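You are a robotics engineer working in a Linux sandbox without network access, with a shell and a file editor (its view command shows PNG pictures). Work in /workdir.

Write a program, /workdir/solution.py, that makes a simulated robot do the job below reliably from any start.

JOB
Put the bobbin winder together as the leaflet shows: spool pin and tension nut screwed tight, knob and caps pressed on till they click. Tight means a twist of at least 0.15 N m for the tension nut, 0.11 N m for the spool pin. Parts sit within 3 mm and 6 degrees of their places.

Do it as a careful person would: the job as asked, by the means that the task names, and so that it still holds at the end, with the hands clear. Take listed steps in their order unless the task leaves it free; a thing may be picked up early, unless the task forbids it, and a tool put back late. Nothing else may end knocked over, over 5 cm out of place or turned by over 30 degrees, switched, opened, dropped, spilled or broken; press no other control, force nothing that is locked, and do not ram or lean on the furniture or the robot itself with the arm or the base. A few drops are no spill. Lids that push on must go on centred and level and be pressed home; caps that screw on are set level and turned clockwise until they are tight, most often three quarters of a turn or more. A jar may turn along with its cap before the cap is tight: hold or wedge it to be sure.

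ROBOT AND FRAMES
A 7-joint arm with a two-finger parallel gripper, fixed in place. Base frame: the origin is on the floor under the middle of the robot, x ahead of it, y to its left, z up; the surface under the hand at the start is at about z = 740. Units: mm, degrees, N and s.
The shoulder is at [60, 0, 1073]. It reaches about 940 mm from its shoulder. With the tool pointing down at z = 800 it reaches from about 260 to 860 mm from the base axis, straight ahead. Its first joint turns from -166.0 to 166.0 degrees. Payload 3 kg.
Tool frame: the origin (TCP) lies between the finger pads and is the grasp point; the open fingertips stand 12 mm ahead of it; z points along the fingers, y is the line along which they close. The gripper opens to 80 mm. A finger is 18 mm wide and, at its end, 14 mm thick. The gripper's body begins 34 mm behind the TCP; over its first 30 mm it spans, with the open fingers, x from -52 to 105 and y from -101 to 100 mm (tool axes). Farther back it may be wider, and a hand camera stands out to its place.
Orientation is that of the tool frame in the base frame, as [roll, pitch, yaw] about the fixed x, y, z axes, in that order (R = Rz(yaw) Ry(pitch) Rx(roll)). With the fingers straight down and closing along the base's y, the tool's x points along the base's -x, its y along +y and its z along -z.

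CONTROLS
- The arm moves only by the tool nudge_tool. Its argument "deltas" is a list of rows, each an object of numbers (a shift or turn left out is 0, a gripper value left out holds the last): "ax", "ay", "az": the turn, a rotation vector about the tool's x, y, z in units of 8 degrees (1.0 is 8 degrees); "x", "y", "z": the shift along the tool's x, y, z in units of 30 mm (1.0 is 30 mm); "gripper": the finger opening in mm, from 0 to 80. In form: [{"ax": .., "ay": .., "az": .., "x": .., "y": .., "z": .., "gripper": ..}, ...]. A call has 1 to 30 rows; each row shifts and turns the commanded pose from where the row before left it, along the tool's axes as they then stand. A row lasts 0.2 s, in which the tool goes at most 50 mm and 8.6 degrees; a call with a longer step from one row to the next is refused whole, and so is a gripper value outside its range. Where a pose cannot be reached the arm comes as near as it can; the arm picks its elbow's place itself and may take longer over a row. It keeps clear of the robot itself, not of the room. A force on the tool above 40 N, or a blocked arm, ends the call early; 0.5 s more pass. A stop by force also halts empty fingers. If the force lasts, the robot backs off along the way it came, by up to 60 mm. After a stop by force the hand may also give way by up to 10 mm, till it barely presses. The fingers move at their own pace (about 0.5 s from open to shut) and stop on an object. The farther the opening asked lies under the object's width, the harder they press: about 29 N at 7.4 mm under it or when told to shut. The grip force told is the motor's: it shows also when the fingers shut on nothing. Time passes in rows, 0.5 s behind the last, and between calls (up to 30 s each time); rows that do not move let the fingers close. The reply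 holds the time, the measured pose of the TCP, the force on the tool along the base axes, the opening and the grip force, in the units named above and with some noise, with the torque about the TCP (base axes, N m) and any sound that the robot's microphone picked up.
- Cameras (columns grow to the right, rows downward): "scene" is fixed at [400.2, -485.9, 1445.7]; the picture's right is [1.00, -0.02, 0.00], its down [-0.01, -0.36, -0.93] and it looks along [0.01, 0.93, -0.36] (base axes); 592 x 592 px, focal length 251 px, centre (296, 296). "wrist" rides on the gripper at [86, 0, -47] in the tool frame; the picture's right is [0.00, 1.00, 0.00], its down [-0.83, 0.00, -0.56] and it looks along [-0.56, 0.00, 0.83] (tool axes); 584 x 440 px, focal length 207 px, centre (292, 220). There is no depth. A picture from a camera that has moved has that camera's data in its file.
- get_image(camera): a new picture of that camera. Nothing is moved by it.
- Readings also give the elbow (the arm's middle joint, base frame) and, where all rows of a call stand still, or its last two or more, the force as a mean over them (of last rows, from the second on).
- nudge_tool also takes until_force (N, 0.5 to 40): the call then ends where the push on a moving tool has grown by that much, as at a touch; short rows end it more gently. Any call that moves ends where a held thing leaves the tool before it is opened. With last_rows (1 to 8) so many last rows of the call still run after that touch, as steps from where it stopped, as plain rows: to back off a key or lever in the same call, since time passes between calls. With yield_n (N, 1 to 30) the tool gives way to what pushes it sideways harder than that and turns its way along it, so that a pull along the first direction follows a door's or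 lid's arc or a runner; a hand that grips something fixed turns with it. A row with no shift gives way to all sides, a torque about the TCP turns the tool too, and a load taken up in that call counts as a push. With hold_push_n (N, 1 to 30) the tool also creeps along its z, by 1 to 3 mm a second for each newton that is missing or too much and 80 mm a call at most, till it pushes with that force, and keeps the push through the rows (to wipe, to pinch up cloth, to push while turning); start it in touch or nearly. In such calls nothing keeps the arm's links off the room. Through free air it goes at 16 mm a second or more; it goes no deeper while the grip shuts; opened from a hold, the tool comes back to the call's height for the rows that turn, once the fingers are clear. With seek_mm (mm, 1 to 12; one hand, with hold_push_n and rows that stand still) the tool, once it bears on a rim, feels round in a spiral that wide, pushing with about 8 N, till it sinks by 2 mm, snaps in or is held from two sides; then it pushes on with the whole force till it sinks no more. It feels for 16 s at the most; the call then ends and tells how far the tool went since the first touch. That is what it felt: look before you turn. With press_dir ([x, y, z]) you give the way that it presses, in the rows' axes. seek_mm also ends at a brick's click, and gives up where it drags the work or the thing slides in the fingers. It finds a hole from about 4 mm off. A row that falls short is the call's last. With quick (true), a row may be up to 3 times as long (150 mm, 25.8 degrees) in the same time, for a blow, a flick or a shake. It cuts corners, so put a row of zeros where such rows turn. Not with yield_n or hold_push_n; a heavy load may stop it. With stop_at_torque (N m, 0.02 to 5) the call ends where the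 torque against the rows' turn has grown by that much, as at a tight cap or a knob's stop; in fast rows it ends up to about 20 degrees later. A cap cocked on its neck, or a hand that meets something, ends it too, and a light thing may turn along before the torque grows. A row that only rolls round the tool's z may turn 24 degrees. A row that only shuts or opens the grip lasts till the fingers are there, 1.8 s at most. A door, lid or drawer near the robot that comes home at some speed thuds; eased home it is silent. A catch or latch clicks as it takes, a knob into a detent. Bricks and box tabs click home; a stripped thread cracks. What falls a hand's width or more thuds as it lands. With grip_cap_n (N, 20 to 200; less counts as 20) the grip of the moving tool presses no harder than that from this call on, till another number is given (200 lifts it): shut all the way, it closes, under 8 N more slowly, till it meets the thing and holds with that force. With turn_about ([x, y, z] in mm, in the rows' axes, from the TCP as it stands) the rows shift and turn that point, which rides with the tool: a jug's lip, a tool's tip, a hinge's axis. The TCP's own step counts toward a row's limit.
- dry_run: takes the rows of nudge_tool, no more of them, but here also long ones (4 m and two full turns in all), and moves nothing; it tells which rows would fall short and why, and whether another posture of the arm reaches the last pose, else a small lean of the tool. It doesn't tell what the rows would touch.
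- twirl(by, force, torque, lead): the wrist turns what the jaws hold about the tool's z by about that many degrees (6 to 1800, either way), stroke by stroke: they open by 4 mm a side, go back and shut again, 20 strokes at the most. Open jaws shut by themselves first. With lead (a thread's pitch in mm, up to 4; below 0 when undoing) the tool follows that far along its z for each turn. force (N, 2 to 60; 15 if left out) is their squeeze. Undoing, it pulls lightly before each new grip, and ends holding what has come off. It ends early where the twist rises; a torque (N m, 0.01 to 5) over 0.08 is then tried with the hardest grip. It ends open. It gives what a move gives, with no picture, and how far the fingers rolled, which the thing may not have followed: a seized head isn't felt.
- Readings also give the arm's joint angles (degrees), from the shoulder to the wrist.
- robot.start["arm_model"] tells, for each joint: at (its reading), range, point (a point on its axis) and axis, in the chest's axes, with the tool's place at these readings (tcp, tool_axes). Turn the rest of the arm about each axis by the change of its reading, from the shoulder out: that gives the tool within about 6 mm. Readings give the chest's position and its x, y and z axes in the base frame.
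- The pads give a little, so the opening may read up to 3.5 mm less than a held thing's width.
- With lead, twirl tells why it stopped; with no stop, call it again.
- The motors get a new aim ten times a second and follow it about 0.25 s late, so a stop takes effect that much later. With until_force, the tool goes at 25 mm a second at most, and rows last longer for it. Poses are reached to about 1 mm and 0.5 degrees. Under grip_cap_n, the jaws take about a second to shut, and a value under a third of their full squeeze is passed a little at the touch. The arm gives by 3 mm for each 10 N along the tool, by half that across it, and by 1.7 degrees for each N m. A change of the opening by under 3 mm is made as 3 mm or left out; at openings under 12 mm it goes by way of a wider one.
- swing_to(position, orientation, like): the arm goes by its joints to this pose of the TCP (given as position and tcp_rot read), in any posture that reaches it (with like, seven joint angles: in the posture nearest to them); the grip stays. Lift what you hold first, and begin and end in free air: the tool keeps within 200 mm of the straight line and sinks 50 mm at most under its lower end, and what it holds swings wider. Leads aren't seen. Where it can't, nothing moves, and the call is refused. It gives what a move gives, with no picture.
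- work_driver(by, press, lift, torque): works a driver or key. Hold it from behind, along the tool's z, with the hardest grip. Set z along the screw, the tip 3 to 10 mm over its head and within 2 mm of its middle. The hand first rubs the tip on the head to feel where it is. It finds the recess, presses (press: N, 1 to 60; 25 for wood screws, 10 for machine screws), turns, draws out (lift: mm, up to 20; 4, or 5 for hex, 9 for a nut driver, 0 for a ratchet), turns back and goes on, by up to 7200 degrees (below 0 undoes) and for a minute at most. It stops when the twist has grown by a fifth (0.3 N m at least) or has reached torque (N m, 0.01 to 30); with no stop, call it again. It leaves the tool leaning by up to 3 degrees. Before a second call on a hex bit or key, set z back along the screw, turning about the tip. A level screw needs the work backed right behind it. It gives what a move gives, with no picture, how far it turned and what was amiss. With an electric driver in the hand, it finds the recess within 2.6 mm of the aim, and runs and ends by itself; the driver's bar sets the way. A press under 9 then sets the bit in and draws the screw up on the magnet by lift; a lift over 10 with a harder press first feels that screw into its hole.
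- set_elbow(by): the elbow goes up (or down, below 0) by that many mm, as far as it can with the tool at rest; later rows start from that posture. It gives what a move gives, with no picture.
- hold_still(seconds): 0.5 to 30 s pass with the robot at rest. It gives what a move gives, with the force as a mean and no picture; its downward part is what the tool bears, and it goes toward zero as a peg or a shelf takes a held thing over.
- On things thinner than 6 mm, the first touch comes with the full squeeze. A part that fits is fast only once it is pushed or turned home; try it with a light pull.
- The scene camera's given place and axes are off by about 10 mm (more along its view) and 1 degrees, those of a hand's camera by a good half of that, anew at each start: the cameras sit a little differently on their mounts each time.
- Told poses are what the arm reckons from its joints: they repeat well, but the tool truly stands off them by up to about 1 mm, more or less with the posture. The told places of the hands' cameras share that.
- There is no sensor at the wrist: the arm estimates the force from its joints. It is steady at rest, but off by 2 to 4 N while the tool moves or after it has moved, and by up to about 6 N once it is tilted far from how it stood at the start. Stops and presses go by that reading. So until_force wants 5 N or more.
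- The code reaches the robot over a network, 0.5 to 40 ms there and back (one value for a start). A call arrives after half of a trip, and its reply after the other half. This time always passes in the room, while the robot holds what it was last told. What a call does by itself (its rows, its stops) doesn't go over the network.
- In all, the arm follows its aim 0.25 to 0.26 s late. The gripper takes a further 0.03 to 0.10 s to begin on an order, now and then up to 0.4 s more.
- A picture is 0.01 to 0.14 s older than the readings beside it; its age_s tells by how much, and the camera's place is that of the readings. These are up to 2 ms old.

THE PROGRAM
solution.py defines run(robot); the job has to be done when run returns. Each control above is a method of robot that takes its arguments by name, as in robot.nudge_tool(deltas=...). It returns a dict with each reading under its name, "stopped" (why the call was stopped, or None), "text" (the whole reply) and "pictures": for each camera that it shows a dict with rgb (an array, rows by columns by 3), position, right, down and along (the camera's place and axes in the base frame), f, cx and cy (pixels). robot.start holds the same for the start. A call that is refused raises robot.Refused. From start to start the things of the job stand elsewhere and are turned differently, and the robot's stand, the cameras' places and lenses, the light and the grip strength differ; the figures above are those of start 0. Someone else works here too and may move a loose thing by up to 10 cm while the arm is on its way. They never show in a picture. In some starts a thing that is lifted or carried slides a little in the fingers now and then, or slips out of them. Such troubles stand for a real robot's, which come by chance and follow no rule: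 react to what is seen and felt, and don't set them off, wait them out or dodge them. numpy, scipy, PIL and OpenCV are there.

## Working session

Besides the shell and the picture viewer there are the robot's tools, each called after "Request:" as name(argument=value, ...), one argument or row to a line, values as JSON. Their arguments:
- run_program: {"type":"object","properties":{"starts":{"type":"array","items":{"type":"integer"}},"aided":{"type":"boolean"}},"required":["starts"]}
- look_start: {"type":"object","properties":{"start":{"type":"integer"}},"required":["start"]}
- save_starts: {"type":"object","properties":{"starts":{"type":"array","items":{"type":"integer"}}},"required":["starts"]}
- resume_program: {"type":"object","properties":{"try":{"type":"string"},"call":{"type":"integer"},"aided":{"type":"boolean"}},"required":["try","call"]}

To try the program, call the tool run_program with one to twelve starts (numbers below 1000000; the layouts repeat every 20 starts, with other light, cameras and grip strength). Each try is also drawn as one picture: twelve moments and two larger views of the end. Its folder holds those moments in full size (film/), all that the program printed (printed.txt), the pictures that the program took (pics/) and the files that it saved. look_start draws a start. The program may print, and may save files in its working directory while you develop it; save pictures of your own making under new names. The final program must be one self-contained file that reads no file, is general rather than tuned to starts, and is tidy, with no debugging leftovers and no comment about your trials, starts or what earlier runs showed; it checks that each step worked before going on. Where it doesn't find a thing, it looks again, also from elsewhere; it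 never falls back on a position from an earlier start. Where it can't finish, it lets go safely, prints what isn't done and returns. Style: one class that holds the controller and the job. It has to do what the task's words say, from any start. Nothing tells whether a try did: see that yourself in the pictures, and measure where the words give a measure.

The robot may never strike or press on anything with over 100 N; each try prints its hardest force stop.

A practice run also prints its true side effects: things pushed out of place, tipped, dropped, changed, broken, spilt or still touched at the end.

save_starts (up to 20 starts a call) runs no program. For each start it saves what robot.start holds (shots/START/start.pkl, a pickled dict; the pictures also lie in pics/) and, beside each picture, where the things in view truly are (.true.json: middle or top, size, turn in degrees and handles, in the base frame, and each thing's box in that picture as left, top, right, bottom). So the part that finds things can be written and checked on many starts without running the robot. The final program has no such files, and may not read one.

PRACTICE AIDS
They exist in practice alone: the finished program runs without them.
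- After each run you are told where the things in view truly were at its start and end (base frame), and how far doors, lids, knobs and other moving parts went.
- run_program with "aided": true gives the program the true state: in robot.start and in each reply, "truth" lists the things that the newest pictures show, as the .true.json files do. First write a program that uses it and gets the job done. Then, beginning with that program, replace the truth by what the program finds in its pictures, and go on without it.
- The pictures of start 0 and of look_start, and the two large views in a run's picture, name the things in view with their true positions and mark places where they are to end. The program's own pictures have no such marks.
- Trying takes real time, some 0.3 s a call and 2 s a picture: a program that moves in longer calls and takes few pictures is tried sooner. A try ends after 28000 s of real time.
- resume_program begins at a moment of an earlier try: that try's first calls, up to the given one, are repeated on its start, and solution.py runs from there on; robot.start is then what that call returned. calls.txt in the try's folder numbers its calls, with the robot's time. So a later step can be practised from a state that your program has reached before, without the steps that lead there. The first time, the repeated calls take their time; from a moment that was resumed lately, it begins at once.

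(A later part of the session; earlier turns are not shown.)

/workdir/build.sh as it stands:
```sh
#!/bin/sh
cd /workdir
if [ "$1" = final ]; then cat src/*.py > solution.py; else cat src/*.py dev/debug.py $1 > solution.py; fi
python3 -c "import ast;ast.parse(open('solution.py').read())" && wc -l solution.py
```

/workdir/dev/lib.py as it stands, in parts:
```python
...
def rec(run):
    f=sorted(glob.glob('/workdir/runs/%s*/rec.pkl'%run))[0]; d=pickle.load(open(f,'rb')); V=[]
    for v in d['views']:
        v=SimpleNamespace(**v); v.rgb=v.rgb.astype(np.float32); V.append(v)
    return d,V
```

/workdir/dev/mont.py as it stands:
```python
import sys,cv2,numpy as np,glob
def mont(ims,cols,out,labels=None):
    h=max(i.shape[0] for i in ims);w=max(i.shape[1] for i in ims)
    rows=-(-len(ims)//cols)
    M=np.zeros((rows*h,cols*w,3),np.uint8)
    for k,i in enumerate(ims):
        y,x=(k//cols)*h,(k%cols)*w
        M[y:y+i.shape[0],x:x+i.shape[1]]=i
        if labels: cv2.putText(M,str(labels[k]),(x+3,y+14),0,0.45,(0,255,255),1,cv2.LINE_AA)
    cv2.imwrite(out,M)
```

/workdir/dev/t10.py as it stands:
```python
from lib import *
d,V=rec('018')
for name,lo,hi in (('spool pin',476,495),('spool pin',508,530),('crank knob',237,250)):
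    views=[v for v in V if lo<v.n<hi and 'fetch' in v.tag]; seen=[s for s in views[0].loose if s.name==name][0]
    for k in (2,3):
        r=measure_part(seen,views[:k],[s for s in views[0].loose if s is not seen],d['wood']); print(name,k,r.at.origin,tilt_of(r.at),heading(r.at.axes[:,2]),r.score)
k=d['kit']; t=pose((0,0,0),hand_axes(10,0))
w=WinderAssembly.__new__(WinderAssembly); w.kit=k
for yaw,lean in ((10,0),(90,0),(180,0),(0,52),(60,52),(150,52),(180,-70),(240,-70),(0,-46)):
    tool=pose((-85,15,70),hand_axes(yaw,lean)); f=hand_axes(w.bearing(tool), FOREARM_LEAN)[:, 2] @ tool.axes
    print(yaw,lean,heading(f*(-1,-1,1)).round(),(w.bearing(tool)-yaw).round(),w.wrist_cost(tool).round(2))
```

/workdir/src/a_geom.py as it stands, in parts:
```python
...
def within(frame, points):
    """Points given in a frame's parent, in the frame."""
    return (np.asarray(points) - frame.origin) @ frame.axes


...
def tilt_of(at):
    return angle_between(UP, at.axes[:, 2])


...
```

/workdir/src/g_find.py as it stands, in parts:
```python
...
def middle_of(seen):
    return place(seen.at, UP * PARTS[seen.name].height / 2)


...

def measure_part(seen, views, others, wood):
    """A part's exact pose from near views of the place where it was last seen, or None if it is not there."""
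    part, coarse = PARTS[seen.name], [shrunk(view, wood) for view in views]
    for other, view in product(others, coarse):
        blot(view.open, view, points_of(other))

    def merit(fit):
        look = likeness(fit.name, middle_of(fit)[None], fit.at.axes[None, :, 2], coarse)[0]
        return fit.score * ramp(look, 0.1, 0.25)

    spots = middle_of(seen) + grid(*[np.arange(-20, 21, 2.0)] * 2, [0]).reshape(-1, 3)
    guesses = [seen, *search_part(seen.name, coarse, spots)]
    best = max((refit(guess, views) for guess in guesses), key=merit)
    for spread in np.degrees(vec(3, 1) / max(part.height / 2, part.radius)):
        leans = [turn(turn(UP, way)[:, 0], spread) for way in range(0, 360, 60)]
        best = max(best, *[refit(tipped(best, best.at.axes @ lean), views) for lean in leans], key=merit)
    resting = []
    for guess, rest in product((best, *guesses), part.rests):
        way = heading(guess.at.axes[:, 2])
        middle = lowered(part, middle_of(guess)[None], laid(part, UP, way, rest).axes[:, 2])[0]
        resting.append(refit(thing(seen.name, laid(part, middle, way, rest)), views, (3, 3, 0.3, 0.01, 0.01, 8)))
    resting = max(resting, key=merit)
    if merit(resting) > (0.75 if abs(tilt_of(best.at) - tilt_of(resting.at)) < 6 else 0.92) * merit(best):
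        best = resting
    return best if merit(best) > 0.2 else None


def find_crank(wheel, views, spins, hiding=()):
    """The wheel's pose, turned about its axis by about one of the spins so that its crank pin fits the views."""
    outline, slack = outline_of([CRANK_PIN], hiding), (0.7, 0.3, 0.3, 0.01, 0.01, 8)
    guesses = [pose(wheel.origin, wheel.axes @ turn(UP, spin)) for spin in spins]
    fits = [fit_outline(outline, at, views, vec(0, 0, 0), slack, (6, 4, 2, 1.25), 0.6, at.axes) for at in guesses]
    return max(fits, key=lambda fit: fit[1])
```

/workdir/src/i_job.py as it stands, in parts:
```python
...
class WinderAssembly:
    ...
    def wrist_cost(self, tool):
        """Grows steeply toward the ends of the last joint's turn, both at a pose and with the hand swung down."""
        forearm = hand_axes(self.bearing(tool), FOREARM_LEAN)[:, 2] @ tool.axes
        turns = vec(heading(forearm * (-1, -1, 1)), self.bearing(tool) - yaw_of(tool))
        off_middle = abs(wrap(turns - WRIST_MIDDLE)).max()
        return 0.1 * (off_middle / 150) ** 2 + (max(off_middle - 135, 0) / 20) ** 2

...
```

```bash
cd /workdir && sed -n 268,298p src/i_job.py
```

```text
        at, support = fit_outline(outline_of([PARTS[self.held.name]]), guess, [near], within(guess, self.tool.origin),
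                                  (3, 1, 3, 0.3, 5, 0.01), (6, 4, 3, 2, 1.5, 1.25, 1.25), frame=self.tool.axes)
        if support > 0.5 and np.linalg.norm(at.origin - guess.origin) > 2:
            self.held.at = relative(self.tool, at)

    def gap_under(self, step):
        """How far a step's part stands over its seat, by near views; None if they do not show it on its post."""
        self.grip(80)
        top = place(self.over_seat(step, step.seat), UP * step.part.height)
        views = [self.look_at(top, yaw_of(self.tool), 86)]
        views.append(self.look_at(top - UP * 20, yaw_of(self.tool), 125))
        self.follow_plate(views)
        fits = [refit(thing(step.name, self.over_seat(step, height)), views, (1, 1, 2, 1, 1, 0.01))
                for height in np.arange(step.seat, step.rest + 4, 3)]
        best = max(fits, key=lambda fit: fit.score)
        return best.at.origin[2] - self.over_seat(step, step.seat).origin[2] if best.score > 0.4 else None

    # ---- fetching a part and putting it on its post

    def cost_of(self, tool, width, things):
        return way_in_cost(tool, width, things) + self.wrist_cost(tool)

    def seatings(self, step, held, things):
        """(cost, [tool pose]) options for bringing a part, held like that, down on its post."""
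        target = self.over_seat(step, step.rest + (3 if abs(held.axes[2, 2]) < 0.98 else 1))
        tools = [compose(pose(target.origin, target.axes @ turn(UP, spin)), inverse(held))
                 for spin in ((0,) if step.part.extras else range(0, 360, 10))]
        return [(self.cost_of(tool, step.part.girth + 10, things), [tool]) for tool in tools]

    def grasps(self, seen, holds_of, but=None):
        """(cost, [tool pose], part pose, opening) options for taking a part, cheapest first."""
```

```bash
cd /workdir && sed -i 's/heading(forearm \* (-1, -1, 1))/heading(forearm * (-1, 1, 1))/' src/i_job.py && python3 dev/t10.py
```

```text
spool pin 2 [-174.87  -10.25   13.37] 97.99999707766516 -93.87805041452339 0.39978736305391516
spool pin 3 [-174.8   -10.1    13.21] 97.99994934089796 -93.85278579156176 0.34762123225717495
spool pin 2 [163.56 -39.67  12.53] 99.88879747707148 2.3336081083923474 0.532695271500217
spool pin 3 [163.74 -40.2   13.09] 100.41028010607185 2.854158131010125 0.47017597701974506
crank knob 2 [159.28   1.34  -1.55] 1.587486189326335 -84.7869460047598 0.8052896764543321
crank knob 3 [158.66   0.27  -1.31] 1.4050617521308681 17.284860734708268 0.7668939956740753
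10 0 -93.0 93.0 0.11
90 0 -13.0 13.0 0.02
180 0 77.0 -77.0 0.0
0 52 -145.0 103.0 3.15
60 52 -140.0 43.0 4.16
150 52 139.0 -47.0 0.04
180 -70 32.0 -77.0 0.0
240 -70 29.0 -137.0 0.04
0 -46 -44.0 103.0 0.54
```

```bash
cd /workdir && cat > dev/t11.py <<'EOF'
from lib import *
import re
src=open('/workdir/src/g_find.py').read()
s=src[src.index('def measure_part'):src.index('def find_crank')].replace("    if merit(resting) >","    print('   free %.2f t%.1f'%(merit(best),tilt_of(best.at)),best.at.origin,' rest %.2f t%.1f'%(merit(resting),tilt_of(resting.at)),resting.at.origin)\n    if merit(resting) >")
exec(s)
for run in sys.argv[1:]:
    d,V=rec(run)
    F=[v for v in V if 'fetch' in v.tag]
    groups=[]
    for v in F:
        if groups and v.n-groups[-1][-1].n<9: groups[-1].append(v)
        else: groups.append([v])
    for views in groups:
        if len(views)<2: continue
        name=views[0].step
        c=views[1].tool.origin
        seen=min(views[0].loose,key=lambda s:np.linalg.norm((middle_of(s)-c)[:2]))
        T=[t for v in views for t in (v.truth or []) if t['name']==seen.name]
        tt=min(T,key=lambda t:np.linalg.norm(within(d['kit'],t['centre'])-middle_of(seen))) if T else None
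        print(seen.name,[v.n for v in views],'true mid',tt and within(d['kit'],tt['centre']),tt and {k:v for k,v in tt.items() if k not in('name','centre','box')})
        for k in range(2,len(views)+1):
            r=measure_part(seen,views[:k],[s for s in views[0].loose if s is not seen],d['wood']); print('   ->',r and (middle_of(r),round(tilt_of(r.at),1)))
EOF
python3 dev/t11.py 018 017_start10 017_start5 2>&1 | cut -c1-260
```

```text
winder spindle [156, 159] true mid [158.93 -63.68  20.05] {'size': [24.0, 24.0, 40.0], 'yaw': -45.0, 'tilt': 0, 'foot_top_z': [748.0, 788.0]}
   free 0.69 t1.2 [159.38 -63.95  -0.52]  rest 0.64 t0.0 [159.39 -64.43  -0.04]
   -> (array([159.39, -64.43,  19.96]), np.float64(0.0))
bobbin [195, 200] true mid None None
   free 0.58 t0.9 [ 173.52 -124.18   -7.98]  rest 0.53 t0.0 [ 173.48 -124.29   -7.95]
   -> (array([ 173.48, -124.29,   -2.45]), np.float64(0.0))
crank knob [242, 245, 248] true mid [158.8    1.38  16.05] {'size': [19.0, 19.0, 33.0], 'yaw': 135.0, 'tilt': 0, 'foot_top_z': [748.0, 781.0]}
   free 0.81 t1.6 [159.28   1.34  -1.55]  rest 0.58 t0.0 [159.21   0.47  -0.04]
   -> (array([159.32,   0.88,  14.95]), np.float64(1.6))
   free 0.77 t1.4 [158.66   0.27  -1.31]  rest 0.57 t0.0 [159.2    0.3   -0.03]
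   -> (array([159.05,   0.39,  15.18]), np.float64(1.4))
tension disc [296, 300] true mid [-40.82 105.62  12.05] {'size': [26.0, 26.0, 4.0], 'yaw': -45.0, 'tilt': 0, 'foot_top_z': [758.0, 761.0]}
   free 0.62 t0.3 [-40.61 105.24  10.15]  rest 0.61 t0.0 [-40.62 105.3   10.04]
   -> (array([-40.62, 105.3 ,  11.79]), np.float64(0.0))
tension disc [338, 342] true mid [ 14.33 105.73  12.05] {'size': [26.0, 26.0, 4.0], 'yaw': -45.0, 'tilt': 0, 'foot_top_z': [758.0, 761.0]}
   free 0.60 t0.9 [ 14.46 105.32  10.74]  rest 0.56 t0.0 [ 14.43 105.89  10.05]
   -> (array([ 14.43, 105.89,  11.8 ]), np.float64(0.0))
tension spring [378, 382] true mid [-105.88  105.48    7.05] {'size': [13.0, 13.0, 15.0], 'yaw': -45.0, 'tilt': 0, 'foot_top_z': [748.0, 763.0]}
   free 0.58 t3.6 [-106.25  104.77   -0.86]  rest 0.51 t0.0 [-105.4   104.97    0.01]
   -> (array([-105.4 ,  104.97,    7.36]), np.float64(0.0))
tension nut [417, 422] true mid [-69.42 -84.65   7.05] {'size': [26.0, 26.0, 14.0], 'yaw': -63.0, 'tilt': 0, 'foot_top_z': [748.0, 762.0]}
   free 0.61 t2.7 [-68.81 -84.68  -0.58]  rest 0.45 t0.0 [-69.39 -84.64  -0.04]
   -> (array([-69.12, -84.6 ,   6.41]), np.float64(2.7))
spool pin [481, 486, 491] true mid [-177.69  -47.4     8.05] {'size': [22.0, 22.0, 76.0], 'yaw': 168.0, 'tilt': 98, 'foot_top_z': [738.0, 774.0]}
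   free 0.52 t102.4 [-175.02   -8.38   11.26]  rest 0.40 t98.0 [-174.87  -10.25   13.37]
   -> (array([-177.41,  -47.79,    8.08]), np.float64(98.0))
   free 0.42 t99.9 [-174.93   -9.66   12.75]  rest 0.35 t98.0 [-174.8   -10.1    13.21]
   -> (array([-177.33,  -47.65,    7.92]), np.float64(98.0))
spool pin [514, 519, 524] true mid [202.01 -38.84   8.05] {'size': [22.0, 22.0, 76.0], 'yaw': -99.0, 'tilt': 98, 'foot_top_z': [738.0, 774.0]}
   free 0.53 t99.9 [163.56 -39.67  12.53]  rest 0.35 t98.0 [164.16 -39.85  13.37]
   -> (array([200.96, -38.14,   6.01]), np.float64(99.9))
   free 0.47 t100.4 [163.74 -40.2   13.09]  rest 0.33 t98.0 [164.14 -39.76  13.31]
   -> (array([201.07, -38.34,   6.22]), np.float64(100.4))
drive wheel [48, 51] true mid [189.03  85.59  13.05] {'size': [90.0, 90.0, 26.0], 'yaw': -45.0, 'tilt': 0, 'foot_top_z': [748.0, 774.0]}
   free 0.90 t0.1 [189.1   85.35  -0.14]  rest 0.90 t0.0 [189.1   85.36  -0.12]
   -> (array([189.1 ,  85.36,  12.38]), np.float64(0.0))
hub cap [105, 109] true mid [  73.48 -118.3    -0.95] {'size': [22.0, 22.0, 14.0], 'yaw': 108.0, 'tilt': 0, 'foot_top_z': [740.0, 754.0]}
   free 0.53 t1.3 [  73.47 -119.     -8.45]  rest 0.46 t0.0 [  73.68 -119.29   -8.1 ]
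   -> (array([  73.68, -119.29,   -1.1 ]), np.float64(0.0))
drive wheel [46, 49] true mid [190.07  85.13  12.83] {'size': [90.0, 90.0, 26.0], 'yaw': -45.0, 'tilt': 0, 'foot_top_z': [748.0, 774.0]}
   free 0.96 t0.2 [190.04  85.36  -0.16]  rest 0.96 t0.0 [190.06  85.29  -0.08]
   -> (array([190.06,  85.29,  12.42]), np.float64(0.0))
hub cap [100, 104] true mid [ 126.7  -103.05    6.83] {'size': [22.0, 22.0, 14.0], 'yaw': -41.0, 'tilt': 0, 'foot_top_z': [748.0, 762.0]}
   free 0.85 t1.9 [ 126.43 -103.21    0.01]  rest 0.81 t0.0 [ 126.25 -102.98   -0.03]
   -> (array([ 126.25, -102.98,    6.97]), np.float64(0.0))
```

```bash
cd /workdir && python3 - <<'EOF'
p='src/g_find.py'; s=open(p).read()
old=s[s.index("    if merit(resting) > (0.75"):s.index("def find_crank")]
new='''    if merit(best) > 0.2:
        enough = 0.55 if abs(tilt_of(best.at) - tilt_of(resting.at)) < 6 else 0.92
        return resting if merit(resting) > enough * merit(best) else best


'''
s=s.replace(old,new); open(p,'w').write(s)
EOF
(timeout 560 python3 dev/plan.py 0 2 4 5 6 7 9 > /tmp/p1.txt 2>&1 &) ; timeout 560 python3 dev/plan.py 11 13 15 16 18 1 > /tmp/p2.txt 2>&1; sleep 5; cat /tmp/p1.txt /tmp/p2.txt
```

```text
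 0 tension disc   t  0 pick  100/ -0 h12 w38 [0. 6. 4.] put  170/ -0 c0.9 0s
 0 spool pin      t 98 pick  143/-10 h33 w18 [ 1.  6. 19.] MOVE to [-180.  -40.    8.] head -90
 0 spool pin      t 98 pick   90/ 26 h35 w18 [ 1.  5. 18.] put  170/-72 c1.2 8s
 0 spool felt     t  0 pick   80/ -0 h12 w52 [0. 6. 5.] put  140/ -0 c1.3 1s
 0 spool          t 90 pick  -92/-42 h39 w44 [ 3.  6. 16.] put -130/ 48 c0.6 4s
 2 tension disc   t  0 pick  100/ -0 h12 w38 [0. 6. 4.] put  170/ -0 c0.9 0s
 2 spool pin      t 98 pick  112/ 15 h30 w47 [ 1.  3. 18.] MOVE to [-180.  -40.    8.] head -90
 2 spool pin      t 98 pick   90/ 26 h35 w18 [ 1.  5. 18.] put -180/-72 c1.2 8s
 2 spool felt     t  0 pick   80/ -0 h12 w52 [0. 6. 5.] put  160/ -0 c1.3 1s
 4 tension disc   t  0 pick  100/ -0 h12 w38 [0. 6. 4.] put  160/ -0 c0.7 0s
 4 spool pin      t 98 pick  103/  0 h54 w29 [ 1.  4. 22.] MOVE to [-180.  -40.    8.] head -90
 4 spool pin      t 98 pick   90/ 26 h35 w18 [ 1.  5. 18.] put  170/-72 c1.2 6s
 4 spool felt     t  0 pick   80/ -0 h12 w52 [0. 6. 5.] put  150/ -0 c1.3 1s
 5 crank knob     t 83 pick -119/-34 h31 w31 [ 1.  6. 14.] put  150/ 49 c0.5 2s
 5 tension disc   t  0 pick  110/ -0 h12 w38 [0. 6. 4.] put  160/ -0 c0.7 0s
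 5 spool pin      t  0 pick  150/ -0 h50 w18 [25.  6.  8.] MOVE to [200. -40.  38.] head 0
 5 spool felt     t  0 pick   80/ -0 h12 w52 [0. 6. 5.] put  150/ -0 c1.3 1s
 6 crank knob     t 83 pick  100/ 15 h17 w46 [ 1.  6. 22.] MOVE to [200. -40.   9.] head 0
 6 crank knob     t 83 pick   -0/-38 h25 w31 [ 1.  6. 24.] put  170/ 45 c0.4 7s
 6 tension disc   t  0 pick  100/ -0 h12 w38 [0. 6. 4.] put  170/ -0 c0.9 0s
 6 tension spring t  0 pick  110/ -0 h14 w25 [1. 5. 3.] put  160/ -0 c0.5 2s
 6 spool pin      t 98 pick  157/  0 h34 w18 [ 1.  6. 24.] MOVE to [-200.  -60.    8.] head -90
 6 spool pin      t 98 pick   90/ 26 h45 w18 [ 1.  6. 18.] put -180/-72 c1.3 8s
 6 spool felt     t  0 pick   80/ -0 h12 w52 [0. 6. 5.] put  160/ -0 c1.3 1s
 7 crank knob     t 83 pick   24/ -0 h23 w31 [ 1.  6. 19.] MOVE to [-200.  -20.    9.] head 180
 7 crank knob     t 83 pick -180/-38 h25 w31 [ 1.  6. 24.] put  170/ 45 c0.4 10s
 7 tension disc   t  0 pick  110/ -0 h12 w38 [0. 6. 4.] put  170/ -0 c0.9 0s
 7 spool pin      t 98 pick   83/ -0 h30 w47 [ 1.  3. 23.] MOVE to [-200.  -20.    8.] head -90
 7 spool pin      t 98 pick   90/ 26 h45 w18 [ 1.  6. 18.] put  170/-72 c1.2 1s
 7 spool felt     t  0 pick   80/ -0 h12 w52 [0. 6. 5.] put  160/ -0 c1.3 0s
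 9 crank knob     t 83 pick  114/ -0 h18 w47 [ 1.  6. 22.] MOVE to [200.  40.   9.] head 0
 9 crank knob     t 83 pick   -0/-38 h25 w31 [ 1.  6. 24.] put  170/ 45 c0.4 9s
 9 spool pin      t 98 pick   65/  0 h34 w18 [13.  6. 14.] MOVE to [-180.  -60.    8.] head -90
 9 tension disc   t  0 pick  100/ -0 h12 w38 [0. 6. 4.] put  150/ -0 c0.7 0s
 9 spool pin      t 98 pick   90/ 26 h45 w18 [ 1.  6. 18.] put -160/-72 c1.3 2s
 9 spool felt     t  0 pick   80/ -0 h12 w52 [0. 6. 5.] put  140/ -0 c1.3 1s
11 crank knob     t 83 pick -129/-15 h17 w46 [1. 4. 4.] MOVE to [-200.  -20.    9.] head -150
11 crank knob     t 83 pick -150/-38 h28 w31 [ 1.  6. 19.] put  160/ 45 c0.3 11s
11 tension disc   t  0 pick  100/ -0 h12 w38 [0. 6. 4.] put  160/ -0 c0.7 0s
11 spool          t  0 pick  100/ -0 h36 w44 [23.  6. 22.] MOVE to [-200.   20.   22.] head 0
11 spool pin      t 98 pick -120/-46 h56 w18 [ 1.  6. 16.] put -140/ 52 c0.7 2s
11 spool felt     t  0 pick   80/ -0 h12 w52 [0. 6. 5.] put  150/ -0 c1.3 1s
13 crank knob     t 83 pick   89/ 15 h17 w46 [ 1.  6. 24.] MOVE to [160.  40.   9.] head -30
13 crank knob     t 83 pick  150/ 22 h25 w31 [ 1.  6. 18.] put   30/-61 c0.8 8s
13 tension disc   t  0 pick  100/ -0 h12 w38 [0. 6. 4.] put  160/ -0 c0.7 0s
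13 spool pin      t 98 pick   74/ -0 h30 w47 [ 1.  3. 23.] MOVE to [-180.    0.    8.] head 90
13 spool pin      t 98 pick  -90/ 22 h55 w18 [ 1.  6. 16.] put -180/-76 c1.6 6s
13 spool felt     t  0 pick   80/ -0 h12 w52 [0. 6. 5.] put  150/ -0 c1.3 1s
15 tension disc   t  0 pick  100/ -0 h12 w38 [0. 6. 4.] put  160/ -0 c0.7 0s
15 spool pin      t 98 pick   98/ 15 h31 w39 [ 1.  4. 18.] MOVE to [-180.  -40.    8.] head -90
15 spool pin      t 98 pick   90/ 26 h35 w18 [ 1.  5. 18.] put  170/-72 c1.2 7s
15 spool felt     t  0 pick   80/ -0 h12 w52 [0. 6. 5.] put  140/ -0 c1.3 1s
16 tension disc   t  0 pick  100/ -0 h12 w38 [0. 6. 4.] put  170/ -0 c0.9 0s
16 tension spring t  0 pick   90/ -0 h14 w25 [2. 6. 4.] put  150/ -0 c0.5 1s
16 spool pin      t 98 pick -165/  0 h30 w47 [ 1.  3. 23.] MOVE to [-180.   20.    8.] head -90
16 spool pin      t 98 pick   90/ 22 h35 w18 [ 1.  5. 16.] put -170/-76 c1.6 6s
16 spool felt     t  0 pick   80/ -0 h12 w52 [0. 6. 5.] put  150/ -0 c1.3 1s
18 crank knob     t 83 pick  -84/-30 h20 w38 [ 1.  5. 16.] MOVE to [200. -40.   9.] head -0
18 crank knob     t 83 pick   -0/-38 h25 w31 [ 1.  6. 24.] put  170/ 45 c0.4 6s
18 tension disc   t  0 pick  110/ -0 h12 w38 [0. 6. 4.] put  160/ -0 c0.7 0s
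18 spool felt     t  0 pick   80/ -0 h12 w52 [0. 6. 5.] put  150/ -0 c1.3 1s
18 spool          t 90 pick  -94/-42 h39 w44 [ 3.  6. 16.] put -130/ 48 c0.6 4s
 1 crank knob     t 83 pick -121/-38 h31 w31 [ 1.  6. 17.] put  150/ 45 c0.3 2s
 1 tension disc   t  0 pick  100/ -0 h12 w38 [0. 6. 4.] put  160/ -0 c0.7 0s
 1 spool pin      t 98 pick  122/ 10 h55 w18 [ 1.  6. 14.] MOVE to [-180.  -40.    8.] head -90
 1 spool pin      t 98 pick   90/ 26 h35 w18 [ 1.  5. 18.] put  170/-72 c1.2 7s
 1 spool felt     t  0 pick   80/ -0 h12 w52 [0. 6. 5.] put  150/ -0 c1.3 1s
 1 spool          t 90 pick  159/ -0 h20 w44 [7. 7. 9.] MOVE to [-200.   40.   16.] head -150
 1 spool          t 90 pick -150/-46 h39 w44 [ 3.  6. 16.] put  -90/ 44 c0.3 12s
```

```bash
cd /workdir && for d in runs/007* runs/008*; do echo $d $(stat -c %y $d/survey.pkl | cut -c12-19) $(tail -1 $d/calls.txt | cut -c1-60); done; ls runs/018_start10; ./build.sh
```

```text
runs/007_start41 00:59:38 36 37.4 s get_image
runs/007_start43 00:59:53 36 36.0 s get_image
runs/007_start44 00:59:37 36 36.6 s get_image
runs/007_start45 00:59:36 36 38.8 s get_image
runs/007_start46 00:59:21 36 36.2 s get_image
runs/007_start47 00:59:22 36 36.4 s get_image
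runs/007_start48 00:59:19 36 35.7 s get_image
runs/007_start49 00:59:38 36 38.4 s get_image
runs/007_start50 00:59:20 36 36.1 s get_image
runs/008_start51 01:01:08 36 36.9 s get_image
runs/008_start52 01:01:24 36 37.0 s get_image
runs/008_start53 01:01:22 36 35.9 s get_image
runs/008_start54 01:01:05 36 36.2 s get_image
runs/008_start55 01:01:07 36 36.6 s get_image
runs/008_start56 01:01:23 36 35.4 s get_image
runs/008_start57 01:01:22 36 37.1 s get_image
runs/008_start58 01:01:07 36 38.6 s get_image
runs/008_start60 01:01:39 36 37.0 s get_image
calls.txt
film
film.png
log.txt
pics
printed.txt
rec.pkl
solution.py
1601 solution.py
```

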